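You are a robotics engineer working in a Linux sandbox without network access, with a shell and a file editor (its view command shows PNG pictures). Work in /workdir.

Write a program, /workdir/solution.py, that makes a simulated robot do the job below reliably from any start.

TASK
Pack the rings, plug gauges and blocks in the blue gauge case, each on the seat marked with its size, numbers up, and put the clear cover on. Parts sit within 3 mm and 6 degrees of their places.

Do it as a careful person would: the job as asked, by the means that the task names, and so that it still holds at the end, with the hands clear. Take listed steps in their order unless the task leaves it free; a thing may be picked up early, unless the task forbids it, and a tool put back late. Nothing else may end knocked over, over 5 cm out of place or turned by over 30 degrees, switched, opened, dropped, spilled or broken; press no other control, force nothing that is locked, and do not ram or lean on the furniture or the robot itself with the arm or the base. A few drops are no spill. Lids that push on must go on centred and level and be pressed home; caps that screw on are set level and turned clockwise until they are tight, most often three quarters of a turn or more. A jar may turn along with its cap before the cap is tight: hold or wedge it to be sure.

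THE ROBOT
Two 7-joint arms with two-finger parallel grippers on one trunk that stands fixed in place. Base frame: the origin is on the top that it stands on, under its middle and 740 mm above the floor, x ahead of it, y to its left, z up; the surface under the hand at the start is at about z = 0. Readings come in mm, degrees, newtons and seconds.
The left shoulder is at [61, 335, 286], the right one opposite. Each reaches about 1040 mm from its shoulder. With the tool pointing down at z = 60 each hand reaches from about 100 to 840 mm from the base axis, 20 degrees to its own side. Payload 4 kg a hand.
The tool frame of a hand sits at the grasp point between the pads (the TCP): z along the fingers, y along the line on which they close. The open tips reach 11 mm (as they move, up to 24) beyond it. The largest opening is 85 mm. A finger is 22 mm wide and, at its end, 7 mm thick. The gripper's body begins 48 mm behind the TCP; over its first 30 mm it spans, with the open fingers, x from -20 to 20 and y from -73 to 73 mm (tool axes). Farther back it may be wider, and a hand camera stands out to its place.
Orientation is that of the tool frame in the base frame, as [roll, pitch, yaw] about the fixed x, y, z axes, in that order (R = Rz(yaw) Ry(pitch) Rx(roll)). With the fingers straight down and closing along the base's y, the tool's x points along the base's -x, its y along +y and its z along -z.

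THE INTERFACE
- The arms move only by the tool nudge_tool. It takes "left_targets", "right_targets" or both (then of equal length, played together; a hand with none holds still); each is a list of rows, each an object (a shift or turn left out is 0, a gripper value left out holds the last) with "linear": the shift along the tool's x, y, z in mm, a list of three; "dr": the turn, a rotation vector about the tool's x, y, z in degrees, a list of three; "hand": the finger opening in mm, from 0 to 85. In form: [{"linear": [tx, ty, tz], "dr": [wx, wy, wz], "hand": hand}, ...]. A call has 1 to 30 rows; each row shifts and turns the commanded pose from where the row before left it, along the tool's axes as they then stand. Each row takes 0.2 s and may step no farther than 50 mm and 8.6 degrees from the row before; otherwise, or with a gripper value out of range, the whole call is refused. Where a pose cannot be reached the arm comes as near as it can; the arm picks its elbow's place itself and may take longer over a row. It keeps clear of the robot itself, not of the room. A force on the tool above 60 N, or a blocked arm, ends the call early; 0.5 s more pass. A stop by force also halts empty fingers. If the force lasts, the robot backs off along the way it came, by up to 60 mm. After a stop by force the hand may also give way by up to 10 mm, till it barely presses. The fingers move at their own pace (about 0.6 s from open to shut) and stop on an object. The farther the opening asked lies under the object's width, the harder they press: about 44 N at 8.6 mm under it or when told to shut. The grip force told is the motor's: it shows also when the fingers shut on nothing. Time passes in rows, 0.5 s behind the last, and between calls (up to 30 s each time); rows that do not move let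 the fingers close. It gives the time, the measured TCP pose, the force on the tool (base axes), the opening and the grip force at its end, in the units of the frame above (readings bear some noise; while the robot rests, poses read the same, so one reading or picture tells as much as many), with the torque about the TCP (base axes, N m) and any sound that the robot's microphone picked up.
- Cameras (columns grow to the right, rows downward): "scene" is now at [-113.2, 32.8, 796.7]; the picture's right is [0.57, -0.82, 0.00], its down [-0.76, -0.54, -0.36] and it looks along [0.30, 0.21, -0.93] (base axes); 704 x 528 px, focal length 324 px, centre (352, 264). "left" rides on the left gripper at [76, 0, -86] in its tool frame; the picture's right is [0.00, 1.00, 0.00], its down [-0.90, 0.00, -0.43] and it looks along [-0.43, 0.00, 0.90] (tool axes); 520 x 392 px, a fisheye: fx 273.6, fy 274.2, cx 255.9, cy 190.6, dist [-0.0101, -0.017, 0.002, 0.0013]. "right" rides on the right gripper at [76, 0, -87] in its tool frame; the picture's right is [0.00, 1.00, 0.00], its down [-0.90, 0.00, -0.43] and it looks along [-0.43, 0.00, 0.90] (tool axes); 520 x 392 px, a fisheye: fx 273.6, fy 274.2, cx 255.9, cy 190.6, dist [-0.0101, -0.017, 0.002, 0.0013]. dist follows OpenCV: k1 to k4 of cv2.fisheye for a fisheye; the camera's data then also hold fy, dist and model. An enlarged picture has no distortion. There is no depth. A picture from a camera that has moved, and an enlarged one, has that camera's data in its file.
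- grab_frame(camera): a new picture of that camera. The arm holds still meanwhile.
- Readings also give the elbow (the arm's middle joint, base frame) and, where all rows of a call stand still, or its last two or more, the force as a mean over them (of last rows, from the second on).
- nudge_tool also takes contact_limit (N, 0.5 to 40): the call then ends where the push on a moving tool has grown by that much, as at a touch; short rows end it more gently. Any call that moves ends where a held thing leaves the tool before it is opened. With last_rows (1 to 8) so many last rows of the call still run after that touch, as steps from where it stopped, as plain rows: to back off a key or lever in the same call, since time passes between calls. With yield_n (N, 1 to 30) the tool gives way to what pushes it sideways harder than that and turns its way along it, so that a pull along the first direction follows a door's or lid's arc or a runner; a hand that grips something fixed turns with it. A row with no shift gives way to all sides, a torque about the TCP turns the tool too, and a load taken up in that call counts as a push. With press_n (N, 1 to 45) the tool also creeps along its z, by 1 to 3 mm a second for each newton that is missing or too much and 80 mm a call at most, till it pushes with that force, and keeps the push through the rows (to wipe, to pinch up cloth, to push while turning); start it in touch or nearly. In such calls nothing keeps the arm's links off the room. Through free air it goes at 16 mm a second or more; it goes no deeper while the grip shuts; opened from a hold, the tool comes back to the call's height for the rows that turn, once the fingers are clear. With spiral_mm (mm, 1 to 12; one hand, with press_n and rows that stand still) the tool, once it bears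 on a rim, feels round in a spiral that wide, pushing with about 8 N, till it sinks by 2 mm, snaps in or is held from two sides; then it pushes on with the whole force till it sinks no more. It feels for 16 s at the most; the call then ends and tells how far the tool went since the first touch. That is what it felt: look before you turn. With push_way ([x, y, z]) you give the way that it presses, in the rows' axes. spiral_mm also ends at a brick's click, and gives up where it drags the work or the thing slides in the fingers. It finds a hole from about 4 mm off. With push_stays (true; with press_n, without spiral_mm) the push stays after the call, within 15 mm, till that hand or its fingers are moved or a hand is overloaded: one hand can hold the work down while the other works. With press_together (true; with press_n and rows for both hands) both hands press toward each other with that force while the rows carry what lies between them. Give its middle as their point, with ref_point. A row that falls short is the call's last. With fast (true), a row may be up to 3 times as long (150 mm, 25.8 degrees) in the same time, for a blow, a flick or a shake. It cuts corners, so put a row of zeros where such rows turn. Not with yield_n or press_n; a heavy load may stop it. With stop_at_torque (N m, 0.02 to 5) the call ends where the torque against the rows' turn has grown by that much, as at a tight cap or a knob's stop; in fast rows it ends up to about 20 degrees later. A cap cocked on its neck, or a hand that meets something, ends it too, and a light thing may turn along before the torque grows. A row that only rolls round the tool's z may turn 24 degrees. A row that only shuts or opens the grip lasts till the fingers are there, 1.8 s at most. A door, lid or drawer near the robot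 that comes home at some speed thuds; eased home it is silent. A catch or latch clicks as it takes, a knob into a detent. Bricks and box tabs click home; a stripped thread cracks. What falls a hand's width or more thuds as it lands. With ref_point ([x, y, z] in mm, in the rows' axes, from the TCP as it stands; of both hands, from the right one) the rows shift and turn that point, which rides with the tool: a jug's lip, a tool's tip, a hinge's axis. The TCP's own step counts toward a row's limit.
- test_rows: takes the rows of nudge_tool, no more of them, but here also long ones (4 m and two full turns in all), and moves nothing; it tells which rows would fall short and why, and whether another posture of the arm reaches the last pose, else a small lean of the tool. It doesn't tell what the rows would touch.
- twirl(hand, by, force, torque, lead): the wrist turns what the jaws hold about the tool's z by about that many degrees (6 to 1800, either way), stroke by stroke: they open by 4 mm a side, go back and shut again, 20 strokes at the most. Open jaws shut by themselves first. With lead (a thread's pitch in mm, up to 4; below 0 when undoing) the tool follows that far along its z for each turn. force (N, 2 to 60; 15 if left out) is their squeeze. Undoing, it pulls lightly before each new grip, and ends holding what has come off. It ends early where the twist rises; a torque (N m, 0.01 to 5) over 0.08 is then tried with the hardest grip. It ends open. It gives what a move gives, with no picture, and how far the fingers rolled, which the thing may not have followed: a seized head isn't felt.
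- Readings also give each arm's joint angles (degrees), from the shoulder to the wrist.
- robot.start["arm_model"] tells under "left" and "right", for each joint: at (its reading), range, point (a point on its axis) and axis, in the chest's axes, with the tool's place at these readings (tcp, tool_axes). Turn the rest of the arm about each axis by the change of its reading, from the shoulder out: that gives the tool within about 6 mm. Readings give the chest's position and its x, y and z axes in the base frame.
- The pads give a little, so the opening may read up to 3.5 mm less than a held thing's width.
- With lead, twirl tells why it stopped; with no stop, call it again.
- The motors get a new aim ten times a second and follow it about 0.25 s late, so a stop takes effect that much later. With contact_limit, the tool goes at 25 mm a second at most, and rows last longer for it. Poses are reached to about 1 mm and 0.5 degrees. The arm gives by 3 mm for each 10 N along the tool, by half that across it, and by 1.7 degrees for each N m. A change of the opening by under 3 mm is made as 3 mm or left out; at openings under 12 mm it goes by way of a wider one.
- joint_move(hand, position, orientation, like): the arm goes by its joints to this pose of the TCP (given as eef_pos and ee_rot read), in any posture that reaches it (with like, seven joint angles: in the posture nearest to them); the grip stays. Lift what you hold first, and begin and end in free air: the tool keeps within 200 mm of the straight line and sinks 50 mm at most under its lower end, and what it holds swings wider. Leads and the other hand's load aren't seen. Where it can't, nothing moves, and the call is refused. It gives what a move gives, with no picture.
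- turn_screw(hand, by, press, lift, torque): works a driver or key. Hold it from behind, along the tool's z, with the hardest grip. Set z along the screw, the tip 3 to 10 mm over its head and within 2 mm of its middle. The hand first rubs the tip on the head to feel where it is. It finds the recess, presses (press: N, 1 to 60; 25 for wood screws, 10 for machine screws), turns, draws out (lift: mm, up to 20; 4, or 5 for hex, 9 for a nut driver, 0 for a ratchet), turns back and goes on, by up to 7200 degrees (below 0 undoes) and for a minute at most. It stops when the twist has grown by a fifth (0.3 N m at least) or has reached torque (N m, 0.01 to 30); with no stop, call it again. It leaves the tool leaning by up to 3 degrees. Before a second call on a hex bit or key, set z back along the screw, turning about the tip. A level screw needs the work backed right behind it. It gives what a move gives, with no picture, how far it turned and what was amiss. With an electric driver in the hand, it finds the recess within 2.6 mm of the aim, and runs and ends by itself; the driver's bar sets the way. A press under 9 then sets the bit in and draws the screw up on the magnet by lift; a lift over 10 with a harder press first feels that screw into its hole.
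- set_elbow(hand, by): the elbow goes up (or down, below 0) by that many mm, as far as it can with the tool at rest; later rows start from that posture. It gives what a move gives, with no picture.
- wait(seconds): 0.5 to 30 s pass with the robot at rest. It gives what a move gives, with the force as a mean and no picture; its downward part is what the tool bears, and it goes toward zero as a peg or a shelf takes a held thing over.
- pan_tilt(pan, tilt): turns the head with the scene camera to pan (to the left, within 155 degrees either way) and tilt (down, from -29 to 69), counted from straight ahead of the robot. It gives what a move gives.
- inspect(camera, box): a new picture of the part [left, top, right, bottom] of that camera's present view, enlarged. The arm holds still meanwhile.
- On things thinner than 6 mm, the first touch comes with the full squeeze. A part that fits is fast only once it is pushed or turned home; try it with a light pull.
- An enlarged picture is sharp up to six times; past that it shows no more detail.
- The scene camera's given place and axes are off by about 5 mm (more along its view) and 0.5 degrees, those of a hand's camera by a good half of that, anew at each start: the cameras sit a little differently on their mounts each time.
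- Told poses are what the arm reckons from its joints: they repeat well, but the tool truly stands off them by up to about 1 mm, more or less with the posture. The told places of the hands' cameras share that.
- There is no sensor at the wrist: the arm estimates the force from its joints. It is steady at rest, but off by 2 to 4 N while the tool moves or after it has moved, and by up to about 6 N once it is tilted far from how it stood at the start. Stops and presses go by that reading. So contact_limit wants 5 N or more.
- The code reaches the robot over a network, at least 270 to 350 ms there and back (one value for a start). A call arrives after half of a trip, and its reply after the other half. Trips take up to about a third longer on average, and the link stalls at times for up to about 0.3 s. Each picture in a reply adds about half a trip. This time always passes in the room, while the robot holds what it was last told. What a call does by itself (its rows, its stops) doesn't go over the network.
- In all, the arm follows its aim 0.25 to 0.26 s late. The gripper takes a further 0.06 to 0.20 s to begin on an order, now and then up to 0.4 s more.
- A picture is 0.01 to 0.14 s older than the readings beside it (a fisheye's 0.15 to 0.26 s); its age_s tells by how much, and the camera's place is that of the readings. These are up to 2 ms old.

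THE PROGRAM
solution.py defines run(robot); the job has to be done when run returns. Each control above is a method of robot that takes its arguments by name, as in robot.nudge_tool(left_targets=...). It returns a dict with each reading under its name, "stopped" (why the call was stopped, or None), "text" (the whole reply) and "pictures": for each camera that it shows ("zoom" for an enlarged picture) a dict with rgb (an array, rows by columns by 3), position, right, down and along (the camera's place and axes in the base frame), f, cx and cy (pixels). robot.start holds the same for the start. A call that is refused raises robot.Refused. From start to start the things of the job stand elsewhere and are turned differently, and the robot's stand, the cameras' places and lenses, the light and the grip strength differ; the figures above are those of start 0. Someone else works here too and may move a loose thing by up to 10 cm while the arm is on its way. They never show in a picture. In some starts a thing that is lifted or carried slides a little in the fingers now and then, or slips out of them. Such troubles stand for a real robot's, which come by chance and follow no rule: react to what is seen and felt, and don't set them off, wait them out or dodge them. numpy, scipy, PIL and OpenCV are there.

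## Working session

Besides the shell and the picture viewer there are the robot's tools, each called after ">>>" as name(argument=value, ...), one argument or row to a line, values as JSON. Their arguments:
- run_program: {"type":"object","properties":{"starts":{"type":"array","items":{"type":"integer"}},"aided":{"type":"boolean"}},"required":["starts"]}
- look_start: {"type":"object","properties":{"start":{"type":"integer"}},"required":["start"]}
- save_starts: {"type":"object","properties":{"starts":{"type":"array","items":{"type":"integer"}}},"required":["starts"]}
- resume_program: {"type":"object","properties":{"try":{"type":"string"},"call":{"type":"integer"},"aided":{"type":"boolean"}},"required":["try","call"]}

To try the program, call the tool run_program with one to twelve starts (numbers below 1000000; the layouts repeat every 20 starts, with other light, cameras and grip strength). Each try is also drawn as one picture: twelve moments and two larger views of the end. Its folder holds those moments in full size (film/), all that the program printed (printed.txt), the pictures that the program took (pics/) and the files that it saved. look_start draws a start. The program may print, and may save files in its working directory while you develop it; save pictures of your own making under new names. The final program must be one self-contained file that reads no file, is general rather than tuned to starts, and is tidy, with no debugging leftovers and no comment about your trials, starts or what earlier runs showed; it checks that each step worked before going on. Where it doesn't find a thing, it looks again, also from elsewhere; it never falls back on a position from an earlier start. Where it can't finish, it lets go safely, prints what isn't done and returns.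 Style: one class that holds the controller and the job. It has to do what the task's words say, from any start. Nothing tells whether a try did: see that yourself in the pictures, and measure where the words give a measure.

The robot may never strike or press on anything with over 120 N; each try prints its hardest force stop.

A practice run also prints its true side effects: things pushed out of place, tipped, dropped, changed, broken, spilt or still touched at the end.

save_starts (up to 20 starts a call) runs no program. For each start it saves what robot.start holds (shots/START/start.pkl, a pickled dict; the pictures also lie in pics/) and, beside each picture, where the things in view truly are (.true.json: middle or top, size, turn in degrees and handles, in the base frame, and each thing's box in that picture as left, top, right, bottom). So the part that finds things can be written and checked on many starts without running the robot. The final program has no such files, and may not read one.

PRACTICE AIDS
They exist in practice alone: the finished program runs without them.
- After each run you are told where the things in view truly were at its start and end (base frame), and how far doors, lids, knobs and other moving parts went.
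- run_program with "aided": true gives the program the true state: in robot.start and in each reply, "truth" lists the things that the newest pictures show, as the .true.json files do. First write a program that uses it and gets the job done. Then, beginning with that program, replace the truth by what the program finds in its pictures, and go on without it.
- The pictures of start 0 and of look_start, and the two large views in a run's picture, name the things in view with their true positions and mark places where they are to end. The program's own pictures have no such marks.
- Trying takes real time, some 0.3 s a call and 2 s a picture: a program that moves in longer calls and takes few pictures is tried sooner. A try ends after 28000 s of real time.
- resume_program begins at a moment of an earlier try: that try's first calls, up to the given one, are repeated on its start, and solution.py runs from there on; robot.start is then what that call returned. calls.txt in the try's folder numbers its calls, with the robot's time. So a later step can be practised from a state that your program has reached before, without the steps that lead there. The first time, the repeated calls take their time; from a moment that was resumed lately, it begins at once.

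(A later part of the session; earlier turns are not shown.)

```bash
cd /workdir && wc -l src/*.py && cat dev/build.sh && cat src/p1_model.py
```

```text
  393 src/p1_model.py
  270 src/p2_vision.py
  239 src/p3_find.py
  108 src/p4_plan.py
  919 src/p5_job.py
 1929 total
#!/bin/bash
cd /workdir
if [ "$1" = final ]; then cat src/p[1-5]_*.py > solution.py; else cat src/p[1-5]_*.py dev/tail.py > solution.py; fi
python3 -m py_compile solution.py && wc -l solution.py
"""Pack a gauge set into its case and put the clear cover on.

The head camera gives a rough map of the table. Every grasp and insertion is then aimed with the
hand's own camera, by fitting the outlines of the known shapes to its pictures. A planner picks
the arm, the grip and the lean of the hand, so that the hand clears the robot and all other things.
Lengths are in mm, angles in degrees, poses are 4 x 4 matrices in the base frame.
"""
from functools import lru_cache
from itertools import islice, product
from types import SimpleNamespace as Record

import cv2
import numpy as np
from numpy.linalg import inv, norm
from scipy.ndimage import gaussian_filter1d, map_coordinates
from scipy.optimize import least_squares
from scipy.spatial.transform import Rotation

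HANDS = ("left", "right")
SIDE = {"left": 1, "right": -1}
WORK_AREA = (-190, 740, 760)  # least x, greatest x, greatest |y|

# The gauge set. A thing's frame lies in the middle of its foot, with z toward its number.
PARTS = ("block", "plug", "ring")
FAMILIES = (("case",), ("stand", "block"), ("ring", "cover"), ("plug",))  # kinds that share a colour
COUNT = {"case": 1, "cover": 1, "stand": 1, "block": 2, "plug": 4, "ring": 3}
HEIGHT = {"plug": 62, "ring": 16, "block": 20, "stand": 22, "cover": 102}
RING_OUTSIDE = {20: 45, 25: 50, 30: 56}
BASE_TOP, INSERT_TOP, POST_TOP, LABEL_TOP = 16, 36, 48, 37.2
SEATS = {  # in the case's frame: where the part's foot comes to rest
    ("block", 40): (-55, 15, 29), ("block", 55): (45, 15, 29),
    ("plug", 12): (-78, 68, 20), ("plug", 14): (-26, 68, 20),
    ("plug", 17): (26, 68, 20), ("plug", 20): (78, 68, 20),
    ("ring", 20): (-74.1, -45, 36), ("ring", 25): (-5.3, -45, 36), ("ring", 30): (68.6, -45, 36),
}
LABELS = {  # in the case's frame: the centre of each seat's white marking, and its half length
    ("block", 40): (-54.65, -1.85, 7), ("block", 55): (45.0, -1.85, 7),
    ("plug", 12): (-78.7, 48.6, 12), ("plug", 14): (-26.65, 48.5, 12),
    ("plug", 17): (24.55, 48.7, 12), ("plug", 20): (77.7, 48.55, 12),
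    ("ring", 20): (-74.3, -80.65, 13), ("ring", 25): (-5.5, -80.7, 13), ("ring", 30): (68.65, -80.7, 13),
}
TABLE_COLOUR = np.float32([143, 175, 154])  # the table's green where grey things look grey
GRIP_LINE = {  # the height that the pads' middle line passes, and the least height of the fingertips
    "plug": (46, 31), "ring": (16, 1.8), "block": (20, 8.8), "cover": (102, 79)}
ENGAGEMENT = {"plug": 16, "ring": 12, "block": 7, "cover": 20}  # how far a thing sinks into its seat
STAND_OFF, CLOSE_BY = 150, 45  # the hand looks at a thing from these distances before it grips
HOVER = 80  # and from this height above a seat
PATCH_AREA = {"plug": (70, 1400), "ring": (500, 5000), "block": (250, 3000), "cover": (450, 4500),
              "stand": (3000, 22000), "case": (9000, 90000)}  # square mm, as a camera sees them
LEAST_SCORE = {"plug": 0.72, "ring": 0.78, "block": 0.78, "cover": 0.55, "stand": 0.82, "case": 0.75}
LEAST_MARKS = {"plug": 58, "ring": 66, "block": 70, "cover": 105, "stand": 55, "case": 62}
UNSURE = ("glimpsed", "suspect")  # the states of things that have to be measured before they are touched
LOCKED = 1e-3  # the spread of a freedom that a fit must leave alone


# ---------------------------------------------------------------- poses and solids

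def changed(record, **fields):
    return Record(**{**vars(record), **fields})


def among(record, records):
    return any(record is other for other in records)


def shift(x=0.0, y=0.0, z=0.0):
    pose = np.eye(4)
    pose[:3, 3] = x, y, z
    return pose


def screw(values):
    """The pose given by a shift and a rotation vector."""
    pose = shift(*values[:3])
    pose[:3, :3] = cv2.Rodrigues(np.radians(np.asarray(values[3:], float)))[0]
    return pose


def turn(x=0.0, y=0.0, z=0.0):
    return screw([0, 0, 0, x, y, z])


def rotation_vector(pose):
    return Rotation.from_matrix(pose[..., :3, :3]).as_rotvec(degrees=True)


def apart(a, b):
    """The distance and the angle between two poses."""
    return norm(a[:3, 3] - b[:3, 3]), norm(rotation_vector(inv(a) @ b))


def steps_along(start, poses, distance, angle):
    """The way from start through the poses, in steps no longer than that distance and angle."""
    steps = []
    for goal in poses:
        way, spin = goal[:3, 3] - start[:3, 3], rotation_vector(inv(start) @ goal)
        count = int(max(norm(way) / distance, norm(spin) / angle)) + 1
        steps += [shift(*way * k / count) @ start @ turn(*spin * k / count) for k in range(1, count + 1)]
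        start = goal
    return steps


def rows_of(start, poses, opening=None):
    moves = [inv(a) @ b for a, b in zip([start] + poses, poses)]
    grip = {} if opening is None else {"hand": float(opening)}
    return [{"linear": move[:3, 3].tolist(), "dr": rotation_vector(move).tolist(), **grip} for move in moves]


def apply(pose, points):
    return np.asarray(points, float) @ np.swapaxes(pose[..., :3, :3], -1, -2) + pose[..., None, :3, 3]


def point_of(pose, x=0.0, y=0.0, z=0.0):
    return (pose @ [x, y, z, 1])[:3]


def unit(vectors):
    return vectors / (norm(vectors, axis=-1, keepdims=True) + 1e-12)


def heading(pose):
    return np.degrees(np.arctan2(pose[1, 0], pose[0, 0]))


def lean(pose):
    """The angle between a pose's z and straight up."""
    return np.degrees(np.arccos(np.clip(pose[..., 2, 2], -1, 1)))


def pointing_down(yaw, tilt):
    """A tool that points down, tilted about the line on which its fingers close."""
    return turn(z=yaw) @ turn(y=180 + tilt)


def box(x0, x1, y0, y1, z0, z1):
    low, high = np.array([x0, y0, z0], float), np.array([x1, y1, z1], float)
    return Record(pose=shift(*(low + high) / 2), half=abs(high - low) / 2, round=False)


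def cylinder(radius, z0, z1, x=0, y=0):
    return Record(pose=shift(x, y, (z0 + z1) / 2), half=np.array([radius, radius, abs(z1 - z0) / 2]), round=True)


def rod(a, b, radius):
    a, b = np.asarray(a, float), np.asarray(b, float)
    pose = shift(*(a + b) / 2)
    pose[:3, :3] = Rotation.align_vectors([b - a], [[0, 0, 1]])[0].as_matrix()
    return Record(pose=pose, half=np.array([radius, radius, norm(b - a) / 2]), round=True)


def placed(pose, solids, grow=0.0):
    return [Record(pose=pose @ s.pose, half=s.half + grow, round=s.round) for s in solids]


def circle(radius, z, count=36):
    angles = np.arange(count) * 2 * np.pi / count
    return np.c_[radius * np.cos(angles), radius * np.sin(angles), np.full(count, z)]


def rectangle(x, y, z):
    return np.array([[x, y, z], [-x, y, z], [-x, -y, z], [x, -y, z]], float)


def surface(solids):
    """Points spread over the solids' surfaces, closer together on the slim ones."""
    points = []
    for s in solids:
        spacing = np.clip(1.3 * s.half.min(), 8, 18)
        steps = [np.linspace(-h, h, int(np.ceil(2 * h / spacing)) + 1) for h in s.half]
        if s.round:
            local = np.vstack([circle(s.half[0], z, int(2 * np.pi * s.half[0] / spacing) + 3) for z in steps[2]])
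        else:
            local = np.stack(np.meshgrid(*steps), -1).reshape(-1, 3)
            local = local[(abs(local) >= s.half - 1e-6).any(1)]
        points.append(apply(s.pose, local))
    return np.vstack(points)


def clearance(points, solids, most=60.0):
    """The distance of each point from the nearest solid: below 0 inside it, and no more than most."""
    flat = points.reshape(-1, 3)
    gaps = np.full(len(flat), most)
    low, high = flat.min(0), flat.max(0)
    for s in solids:
        centre, span = s.pose[:3, 3], abs(s.pose[:3, :3]) @ s.half + most
        if (centre - span > high).any() or (centre + span < low).any():
            continue
        near = np.flatnonzero((abs(flat - centre) < span).all(1))
        local = abs((flat[near] - centre) @ s.pose[:3, :3])
        if s.round:
            local[:, 0], local[:, 1] = np.hypot(local[:, 0], local[:, 1]), -1e6
        local -= s.half
        gaps[near] = np.minimum(gaps[near], norm(np.maximum(local, 0), axis=1) + np.minimum(local.max(1), 0))
    return gaps.reshape(points.shape[:-1])


def hidden(eye, points, solids):
    """Which of the points have one of the solids between them and the eye."""
    result = np.zeros(len(points), bool)
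    for s in solids:
        start = (eye - s.pose[:3, 3]) @ s.pose[:3, :3]
        way = (points - eye) @ s.pose[:3, :3] + 1e-9
        a, b = (-s.half - start) / way, (s.half - start) / way
        enter, leave = np.minimum(a, b).max(1), np.maximum(a, b).min(1)
        if s.round:
            square = (way[:, :2] ** 2).sum(1)
            middle = -(way[:, :2] @ start[:2]) / square
            spread = middle ** 2 - (start[:2] @ start[:2] - s.half[0] ** 2) / square
            root = np.sqrt(np.maximum(spread, 0))
            enter, leave = np.maximum(enter, middle - root), np.minimum(leave, middle + root)
        result |= np.maximum(enter, 0) < np.minimum(leave, 1)
    return result


# ---------------------------------------------------------------- the shapes of the things

def in_work_area(points):
    return (points[:, 0] > WORK_AREA[0]) & (points[:, 0] < WORK_AREA[1]) & (abs(points[:, 1]) < WORK_AREA[2])


def grip_width(kind, size):
    return {"plug": max(17, size or 0), "ring": RING_OUTSIDE.get(size), "block": 20, "cover": 18}[kind]


@lru_cache(maxsize=None)
def solids_of(kind, size=None):
    if kind == "plug":
        return [cylinder((size or 17) / 2, 0, 26), cylinder(grip_width(kind, size) / 2, 26, 62)]
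    if kind == "ring":
        return [cylinder(RING_OUTSIDE[size] / 2, 0, 16)]
    if kind == "block":
        return [box(-size / 2, size / 2, -10, 10, 0, 20)]
    if kind == "stand":
        return [box(-105, 105, -25, 25, 0, 22)]
    if kind == "cover":
        return [box(-114.5, 114.5, -94.5, 94.5, 0, 76), box(-35, 35, -9, 9, 76, 102)]
    posts = [cylinder(size / 2, 0, POST_TOP, x, y) for (part, size), (x, y, _) in SEATS.items() if part == "ring"]
    return [box(-118, 118, -98, 98, 0, BASE_TOP), box(-109, 109, -89, 89, 0, INSERT_TOP)] + posts


@lru_cache(maxsize=None)
def corners_of(kind, size=None):
    if kind == "plug":
        radius = grip_width(kind, size) / 2
        return np.vstack([circle(radius - inset, z) for inset, z in ((0, 28.4), (0, 61.5), (0.5, 62))])
    if kind == "ring":
        radius = RING_OUTSIDE[size] / 2
        return np.vstack([circle(radius - inset, z) for inset, z in ((0.7, 0), (0, 0.7), (0, 15.3), (0.7, 16))])
    if kind == "block":
        return np.vstack([rectangle(size / 2, 10, z) for z in (0, 20)])
    if kind == "stand":
        return rectangle(105, 25, 22)
    if kind == "cover":
        return np.vstack([rectangle(32, 6, 102)] + [rectangle(x, y, z) for x, y in ((32, 9), (35, 6)) for z in (77, 99)])
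    return np.vstack([rectangle(109, 89, BASE_TOP), rectangle(109, 89, INSERT_TOP)])


def outline_of(thing):
    """The corners of the convex piece of a thing that stands out by its colour; of a block, the face that is up."""
    corners, up = corners_of(thing.kind, thing.size), thing.pose[2, :3]
    if thing.kind == "block":
        axis = abs(up).argmax()
        return corners[(corners[:, axis] - corners[:, axis].mean()) * up[axis] > 0]
    return corners


def middle_of(thing):
    return apply(thing.pose, outline_of(thing)).mean(0)


def distance_across(a, b):
    """How far apart two things are, seen from above."""
    return norm((middle_of(a) - middle_of(b))[:2])


def skin_of(thing):
    """Points spread over a thing, in its own frame."""
    return surface(solids_of(thing.kind, thing.size))


def bottom_of(thing):
    return apply(thing.pose, np.vstack([skin_of(thing), outline_of(thing)]))[:, 2].min()


def stands_on_table(thing):
    return lean(thing.pose) < 1 and thing.pose[2, 3] < 5


def new_thing(kind, size, pose, state="loose"):
    """A thing is "loose" (upright on the table), "glimpsed" (a mere patch of its colour), "suspect" (it may not
    lie as noted), "measured" (its pose is known from several sides, however it lies) or "packed"."""
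    return Record(kind=kind, size=size, pose=pose, state=state, doubt=20, setbacks=0)


def turnovers(thing):
    """The poses in which a part has the same outline but its number elsewhere, the most upright first."""
    centre = shift(z=corners_of(thing.kind, thing.size)[:, 2].max() - {"plug": 16.8, "ring": 8, "block": 10}[thing.kind])
    angles = range(0, 360, 90 if thing.kind == "block" else 180)
    return sorted((thing.pose @ centre @ turn(x=angle) @ inv(centre) for angle in angles), key=lean)


def fingertip(opening):
    """How far the fingertips reach beyond the TCP."""
    return 56 * np.sqrt(1 - (opening / 112 - 0.108) ** 2) - 31.7


def finger_solids(opening):
    tip, y = fingertip(opening), opening / 2
    solids = [box(-20, 20, -44, 44, -100, -48)]
    for s in (1, -1):
        solids += [box(-11, 11, s * y, s * (y + 7), tip - 38, tip),
                   box(-11, 11, s * (y + 7), s * (y + 14), tip - 38, tip - 6),
                   box(-15, 15, s * y, s * (y + 31), tip - 58, tip - 38),
                   box(-19, 19, s * 0.4 * y, s * (58 + 0.35 * y), -92, tip - 58)]
    return solids


@lru_cache(maxsize=None)
def finger_points(opening):
    return surface(finger_solids(opening))


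WRIST = [cylinder(39, -190, -95), box(66, 101, -17, 17, -116, -82), box(35, 75, -8, 8, -126, -102),
         box(-54, -20, -18, 18, -121, -82), box(20, 82, -48, 48, -185, -138)]
TRUNK = [cylinder(51, 0, 48), cylinder(38, 48, 84), box(-118, 79, -28, 28, 82, 104),
         rod((0, 0, 100), (-185, 0, 860), 24), cylinder(48, 0, 340, 60, 330), cylinder(48, 0, 340, 60, -330)]
WRIST_POINTS = surface(WRIST)
TABLE = box(-400, 1200, -1200, 1200, -100, 0)


# ---------------------------------------------------------------- the arms' kinematics

def arm_of(start, hand):
    model, chest = start["arm_model"][hand], np.array(start["chest position"])
    tool = shift(*chest + model["tcp"])
    tool[:3, :3] = Rotation.from_matrix(np.transpose(model["tool_axes"])).as_matrix()
    return Record(at=np.array(model["at"]), range=np.array(model["range"]), points=chest + model["point"],
                  axes=unit(np.array(model["axis"])), tool=tool)


def forward(arm, joints):
    """For rows of joint angles: the tool's poses, and the joints' points and axes."""
    angles = np.radians(joints - arm.at)
    chain = np.tile(np.eye(4), (len(joints), 1, 1))
    points, axes = np.empty((len(joints), 7, 3)), np.empty((len(joints), 7, 3))
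    for j, (point, axis) in enumerate(zip(arm.points, arm.axes)):
        points[:, j], axes[:, j] = chain[:, :3, :3] @ point + chain[:, :3, 3], chain[:, :3, :3] @ axis
        cross = np.cross(np.eye(3), axis)
        step = np.tile(np.eye(4), (len(joints), 1, 1))
        sine, cosine = np.sin(angles[:, j, None, None]), np.cos(angles[:, j, None, None])
        step[:, :3, :3] += sine * cross + (1 - cosine) * (cross @ cross)
        step[:, :3, 3] = point - step[:, :3, :3] @ point
        chain = chain @ step
    return chain @ arm.tool, points, axes


def inverse(arm, tools, joints, rounds):
    """Joint angles near the given ones that reach the tool poses, and whether they do."""
    for _ in range(rounds):
        now, points, axes = forward(arm, joints)
        twist = np.radians(rotation_vector(tools[:, :3, :3] @ now[:, :3, :3].transpose(0, 2, 1)))
        error = np.c_[(tools[:, :3, 3] - now[:, :3, 3]) / 300, twist]
        rates = np.concatenate([np.cross(axes, now[:, None, :3, 3] - points) / 300, axes], 2)
        step = rates @ np.linalg.solve(rates.transpose(0, 2, 1) @ rates + 2e-3 * np.eye(6), error[..., None])
        step = np.degrees(step[..., 0])
        joints = joints + step / np.maximum(1, abs(step).max(1, keepdims=True) / 25)
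    return joints, norm(error, axis=1) < 0.01


def posture(arm, tools, swivel):
    """Elbow-up joint angles for the tool poses, with the elbow swung aside by about swivel."""
    wrist = apply(tools, [[0, 0, -310]])[:, 0] - arm.points[0]
    joints = np.tile([0.0, 25, swivel, 95, 0, 60, 0], (len(tools), 1))
    joints[:, 0] = arm.axes[0, 2] * np.degrees(np.arctan2(wrist[:, 1], wrist[:, 0])) + swivel
    now, _, axes = forward(arm, joints)
    joints[:, 6] = (rotation_vector(tools[:, :3, :3] @ now[:, :3, :3].transpose(0, 2, 1)) * axes[:, 6]).sum(1)
    joints, reached = inverse(arm, tools, joints, 12)
    return (joints + 180) % 360 - 180, reached


def strain(arm, joints):
    """A cost for joints near their ends, a stretched elbow or a straight wrist; infinite past them."""
    room = np.minimum(joints - arm.range[:, 0], arm.range[:, 1] - joints)
    room[:, 3] = np.minimum(3 * (arm.range[3, 1] - joints[:, 3]), joints[:, 3] - 12)
    room[:, 5] = np.minimum(2 * room[:, 5], joints[:, 5])
    return np.where(room.min(1) < 7, np.inf, (np.maximum(0, 1 - room / 35) ** 2).sum(1) * 3)


def links(arm, joints):
    """Rods that stand for an arm from its shoulder to its hand."""
    (tool,), (points,), (axes,) = forward(arm, np.array([joints], float))
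    return [rod(points[1] - 75 * axes[1], points[1] + 75 * axes[1], 52), rod(points[1], points[3], 75),
            rod(points[3], points[5], 55), rod(points[5], point_of(tool, z=-50), 45)]
```

```bash
cd /workdir && cat src/p2_vision.py
```

```text
# ---------------------------------------------------------------- pictures

def view_of(picture, mount, gain):
    """A picture with its camera's model, and with colours balanced on the table (or else by gain)."""
    rgb = picture["rgb"].astype(np.float32)
    some = rgb[::4, ::4].reshape(-1, 3)
    table = some[(some[:, 1] ** 2 > 1.2 * some[:, 0] * some[:, 2]) & (some.min(1) > 45) & (some.argmax(1) > 0)]
    if len(table) > 0.08 * len(some):
        gain = TABLE_COLOUR / np.median(table, 0)
    pose = shift(*picture["position"])
    pose[:3, :3] = Rotation.from_matrix(np.c_[picture["right"], picture["down"], picture["along"]]).as_matrix()
    return Record(rgb=rgb * gain, gain=gain, told=pose, pose=pose @ mount, dist=picture.get("dist"),
                  focal=np.array([picture["f"], picture.get("fy", picture["f"])]),
                  centre=np.array([picture["cx"], picture["cy"]]) - 0.6, tones={},
                  fingers=[], screens=[], lookalikes=[])


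def project(view, points):
    x, y, z = ((points - view.pose[:3, 3]) @ view.pose[:3, :3]).T
    if view.dist is None:
        scale = 1 / np.maximum(z, 1e-3)
    else:
        radius = np.hypot(x, y) + 1e-9
        angle = np.minimum(np.arctan2(radius, z), 1.4)
        scale = angle * np.polyval([*view.dist[::-1], 1], angle ** 2) / radius
    return np.c_[x * scale, y * scale] * view.focal + view.centre


def on_level(view, pixels, z):
    """The points at height z that the pixels show."""
    flat = (np.atleast_2d(pixels) - view.centre) / view.focal
    rays = np.c_[flat, np.ones(len(flat))]
    if view.dist is not None:
        angle = radius = norm(flat, axis=1) + 1e-9
        for _ in range(4):
            angle = radius / np.polyval([*view.dist[::-1], 1], angle ** 2)
        rays = np.c_[flat * (np.sin(angle) / radius)[:, None], np.cos(angle)]
    rays = rays @ view.pose[:3, :3].T
    return view.pose[:3, 3] + rays * ((z - view.pose[2, 3]) / np.minimum(rays[:, 2], -1e-3))[:, None]


def in_frame(view, pixels, margin=3):
    inside = ((pixels > margin) & (pixels < np.array(view.rgb.shape[1::-1]) - 1 - margin)).all(1)
    if view.dist is not None:
        inside &= norm((pixels - view.centre) / view.focal, axis=1) < 0.97
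    return inside


def pixel_size(view, point):
    return norm(point - view.pose[:3, 3]) / view.focal[0]


def sample(image, pixels):
    return map_coordinates(image, [pixels[..., 1], pixels[..., 0]], order=1, mode="nearest")


def tone(view, name):
    """A picture of one value in which a kind of thing is brighter than what lies round it."""
    if name not in view.tones:
        red, green, blue = cv2.split(view.rgb)
        image = {"red": lambda: red - np.maximum(green, 45), "grey": lambda: red - 0.8 * green,
                 "blue": lambda: blue - green, "dark": lambda: 0.75 * red - np.maximum(green, blue),
                 "pale": lambda: np.minimum(red, blue), "print": lambda: np.minimum(red, green)}[name]()
        view.tones[name] = cv2.GaussianBlur(image, (0, 0), 0.6)
    return view.tones[name]


def colour_mask(view, kind):
    red, green, blue = cv2.split(cv2.GaussianBlur(view.rgb, (0, 0), 0.7))
    brightest = np.maximum(np.maximum(red, green), blue)
    if kind == "table":
        return (red < 0.92 * green) & (red > 0.65 * green) & (blue < 0.95 * green)
    if kind == "plug":
        return (red > 1.4 * green) & (green < 1.25 * blue + 6) & (red > 45)
    if kind == "case":
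        return (blue > 1.2 * green) & (blue > 1.5 * red)
    if kind in ("ring", "cover"):
        return (brightest < np.where(red > 0.89 * green, 112, 66)) & (blue < 1.25 * red + 4) & (red < 1.25 * blue + 4)
    return (red > 0.915 * green) & (red < 1.15 * green) & (abs(blue - green) < 0.13 * green) & (green > 85)


def patch(view, pose, half_x, half_y, step, name):
    """A tone on the pose's xy plane round its origin, and the plane's coordinates of those values."""
    x, y = np.meshgrid(np.arange(-half_x, half_x + 1e-6, step), np.arange(-half_y, half_y + 1e-6, step))
    pixels = project(view, apply(pose, np.c_[x.ravel(), y.ravel(), np.zeros(x.size)]))
    return sample(tone(view, name), pixels).reshape(x.shape), x, y


def inkiness(view, thing):
    """How strongly print shows on the face of a ring or block where its number belongs."""
    face = thing.pose @ shift(z=HEIGHT[thing.kind])
    if unit(view.pose[:3, 3] - face[:3, 3]) @ face[:3, 2] < 0.25:
        return 0.0
    if thing.kind == "ring":
        radius = RING_OUTSIDE[thing.size] / 2
        values, x, y = patch(view, face, radius, radius, 0.5, "print")
        within = (np.hypot(x, y) > thing.size / 2 + 2) & (np.hypot(x, y) < radius - 2)
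    else:
        values, x, y = patch(view, face, 14, 7.5, 0.5, "print")
        within = (abs(x) < 9) & (abs(y) < 6)
    within &= in_sight(view, apply(face, np.c_[x.ravel(), y.ravel(), np.zeros(x.size)]), grow=1).reshape(x.shape)
    ground = cv2.morphologyEx(values, cv2.MORPH_OPEN if thing.kind == "ring" else cv2.MORPH_CLOSE, np.ones((11, 11)))
    strokes = np.sort((abs(values - ground) / (np.maximum(values, ground) + 25) * within).ravel())
    return strokes[-100:].mean()


def glyphs(view, pose, half_x, half_y, radius=np.inf):
    """White print round the pose's origin, brought to a standard size and turn; None if there is none."""
    values, x, y = patch(view, pose, half_x, half_y, half_x / 80, "print")
    within = np.hypot(x, y) < radius
    ground, peak = np.percentile(values[within], [30, 97])
    if peak - ground < 30:
        return None
    ink = np.clip((values - ground) / (peak - ground) - 0.25, 0, 0.6) * within
    spots = np.argwhere(ink > 0)[:, ::-1]
    weights = ink[ink > 0]
    spreads, axes = np.linalg.eigh(np.cov(spots.T, aweights=weights))
    along = axes[:, 1]
    u, v = np.meshgrid(np.linspace(-2.1, 2.1, 72), np.linspace(-2.3, 2.3, 28))
    grid = (np.average(spots, 0, weights) + u[..., None] * along * np.sqrt(spreads[1])
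            + v[..., None] * [-along[1], along[0]] * np.sqrt(spreads[0]))
    text = cv2.GaussianBlur(sample(ink, grid), (0, 0), 1.2)
    return (text - text.mean()) / norm(text - text.mean())


# ---------------------------------------------------------------- fitting shapes to pictures
# A mark is a row: a point of the thing (3), a direction in the picture (2), how far along that
# direction the point was seen (1) and a weight (1), which is 0 if it was sought and not found.

def seek(view, image, points, pixels, normals, reach, least, ridge=0.0):
    """Marks where the image falls off along the normals, or where it has a ridge of that half width."""
    wing = max(1.5, 2 * np.max(ridge))
    steps = np.arange(-np.ceil(reach + wing), np.ceil(reach + wing) + 0.1, 0.5)

    def line(offset):
        along = steps + np.reshape(offset, (-1, 1))
        return sample(image, pixels[:, None] + along[..., None] * normals[:, None])

    if np.any(ridge):
        strength = gaussian_filter1d(line(0) - np.maximum(line(-2 * ridge), line(2 * ridge)), 1.5, axis=1)
    else:
        strength = line(-1.2) - line(1.2)
    peaks = (strength >= np.roll(strength, 1, 1)) & (strength >= np.roll(strength, -1, 1)) & (abs(steps) <= reach)
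    liking = np.where(peaks, np.minimum(strength, 4 * least) + 0.1 * strength, 0) * np.exp(-(steps / reach) ** 2)
    rows, best = np.arange(len(points)), liking.argmax(1).clip(1, len(steps) - 2)
    before, top, after = (strength[rows, best + k] for k in (-1, 0, 1))
    found = steps[best] + 0.25 * np.clip((after - before) / np.maximum(2 * top - before - after, 1e-6), -1, 1)
    return np.c_[points, normals, (pixels * normals).sum(1) + found, (top > least) & peaks[rows, best]]


def in_sight(view, points, grow=0.0, margin=3):
    """Which of the points the view shows, with its own fingers taken as so much thicker."""
    screens = placed(np.eye(4), view.fingers, grow) + view.screens
    return in_frame(view, project(view, points), margin) & ~hidden(view.pose[:3, 3], points, screens)


def seen_against(view, points, solids):
    eye = view.pose[:3, 3]
    return hidden(eye, eye + 4 * (points - eye), placed(np.eye(4), solids, 1.5))


def outline_marks(view, thing, pose, reach):
    """Marks along the silhouette of the thing's outline."""
    corners = outline_of(thing)
    rays = unit(apply(pose, corners) - view.pose[:3, 3])
    ahead = unit(rays.mean(0))
    right = unit(np.cross(view.pose[:3, 1], ahead))
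    flat = rays @ np.c_[right, np.cross(ahead, right)] / np.maximum(rays @ ahead, 0.02)[:, None]
    order = cv2.convexHull(np.float32(flat * 1000), returnPoints=False).ravel()
    loop = corners[np.r_[order, order[0]]]
    length = np.r_[0, np.cumsum(norm(np.diff(loop, axis=0), axis=1))]
    stations = (np.arange(90) + 0.5) * length[-1] / 90
    points, onward = (np.stack([np.interp(stations + d, length, axis) for axis in loop.T], 1) for d in (0, 0.05))
    world = apply(pose, points)
    bright = (thing.kind == "plug") & (abs(points[:, 2] - 45) > 16.4)  # a plug's ends stand out even against the fingers
    shown = in_sight(view, world, -1) & (bright | ~seen_against(view, world, view.fingers))
    shown &= ~seen_against(view, world, view.lookalikes)
    if thing.kind == "ring" and pose[2, 3] < 70 and pixel_size(view, pose[:3, 3]) < 0.55:
        shown &= points[:, 2] > 8  # held just over the case, a ring's wall mirrors its blue
    points, onward = points[shown], onward[shown]
    pixels = project(view, apply(pose, points))
    tangents = unit(project(view, apply(pose, onward)) - pixels)
    name, least = {"plug": ("red", 14), "ring": ("dark", 7), "cover": ("dark", 7), "case": ("blue", 12),
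                   "stand": ("pale", 10), "block": ("grey", 4)}[thing.kind]
    return seek(view, tone(view, name), points, pixels, tangents[:, ::-1] * [1, -1], reach, least)


def rim_marks(view, pose, reach):
    """Marks along the pale band round the cover's foot."""
    corners = rectangle(112.9, 92.9, 4.5)
    shares = np.linspace(0.06, 0.94, 24)[:, None]
    points = np.vstack([a + shares * (b - a) for a, b in zip(corners, np.roll(corners, 1, 0))])
    ways = np.repeat(unit(np.roll(corners, 1, 0) - corners), len(shares), 0)
    shown = in_sight(view, apply(pose, points), grow=4)
    points, ways = points[shown], ways[shown]
    if not len(points):
        return np.zeros((0, 7))
    world = apply(pose, points)
    pixels = project(view, world)
    normals = unit(project(view, apply(pose, points + ways)) - pixels)[:, ::-1] * [1, -1]
    half_width = np.maximum(1, 2.2 * view.focal[0] / norm(world - view.pose[:3, 3], axis=1))
    return seek(view, tone(view, "pale"), points, pixels, normals, reach, 4, half_width)


def label_marks(view, pose):
    """Two marks for the centre of each seat's marking that is wholly in sight."""
    marks = []
    for x, y, half in LABELS.values():
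        label = pose @ shift(x, y, LABEL_TOP)
        border = np.vstack([rectangle(half + 1, 6, 0), rectangle(half / 2, 6, 0), rectangle(0, 6, 0)])
        if not in_sight(view, apply(label, border), grow=1.5).all() or pixel_size(view, point_of(label)) > 1.3:
            continue
        for _ in range(3):
            values, u, v = patch(view, label, half + 2.5, 7, 0.25, "print")
            ink = np.clip(values - np.percentile(values, 25) - 15, 0, None) + 1e-6
            label = label @ shift(np.average(u, weights=ink), np.average(v, weights=ink))
        spread = np.sqrt(np.average(u ** 2, weights=ink)) / half
        edge = np.r_[ink[0], ink[-1], ink[:, 0], ink[:, -1]].max() / ink.max()
        if ink.max() > 50 and edge < 0.25 and 0.44 < spread < 0.6:
            column, row = project(view, point_of(label)[None])[0]
            marks += [[x, y, LABEL_TOP, 1, 0, column, 8], [x, y, LABEL_TOP, 0, 1, row, 8]]
    return np.reshape(marks, (-1, 7))


def marks_of(view, thing, pose, reach):
    marks = outline_marks(view, thing, pose, reach)
    if thing.kind == "cover" and abs(pose[2, 3] - BASE_TOP) > 5:  # once it is on, the insert hides its rim
        marks[:, 6] *= 0.1
        return np.vstack([marks, rim_marks(view, pose, reach)])
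    if thing.kind == "case" and reach * pixel_size(view, pose[:3, 3]) < 3.5:
        return np.vstack([marks, label_marks(view, pose)])
    return marks


def misses(view, marks, pose):
    return (project(view, apply(pose, marks[:, :3])) * marks[:, 3:5]).sum(1) - marks[:, 5]


def fit(views, thing, spread, reach, axes=np.eye(4)):
    """The thing moved so that it matches the views, with the share of its marks that agree as its score.

    spread tells how far it may shift along and turn about the given axes, and reach how far off it may be."""
    middle = middle_of(thing)
    pivot = shift(*middle)
    pivot[:3, :3] = axes[:3, :3]
    start, prior, change = inv(pivot) @ thing.pose, 1 / np.square(spread), np.zeros(6)
    sizes = [pixel_size(view, middle) for view in views]

    def errors(values):
        pose = pivot @ screw(values) @ start
        return np.concatenate([misses(view, m, pose) for view, m in zip(views, marks)])

    for share in (1, 0.6, 0.3, 0.15, 0):
        reaches = [max(2.5, share * reach / size) for size in sizes]
        marks = [marks_of(view, thing, pivot @ screw(change) @ start, r) for view, r in zip(views, reaches)]
        weights = np.concatenate([m[:, 6] for m in marks])
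        soft = np.concatenate([np.full(len(m), r / 4) for m, r in zip(marks, reaches)])
        error = errors(change)
        rates = np.stack([(errors(change + 0.01 * step) - error) / 0.01 for step in np.eye(6)], 1)
        for _ in range(4):
            weighted = rates.T * weights / (1 + (error / soft) ** 2)
            step = np.linalg.solve(weighted @ rates + np.diag(prior), weighted @ error + prior * change)
            change, error = change - step, error - rates @ step
    slack = max(0.35, 0.006 * np.ptp(outline_of(thing)))
    tolerance = np.concatenate([np.full(len(m), max(0.8, slack / size)) for m, size in zip(marks, sizes)])
    agreeing = (weights > 0) / (1 + (error / tolerance) ** 4)
    return changed(thing, pose=pivot @ screw(change) @ start, marks=marks, seen=len(error),
                   score=agreeing.sum() / max(len(error), 25))
```

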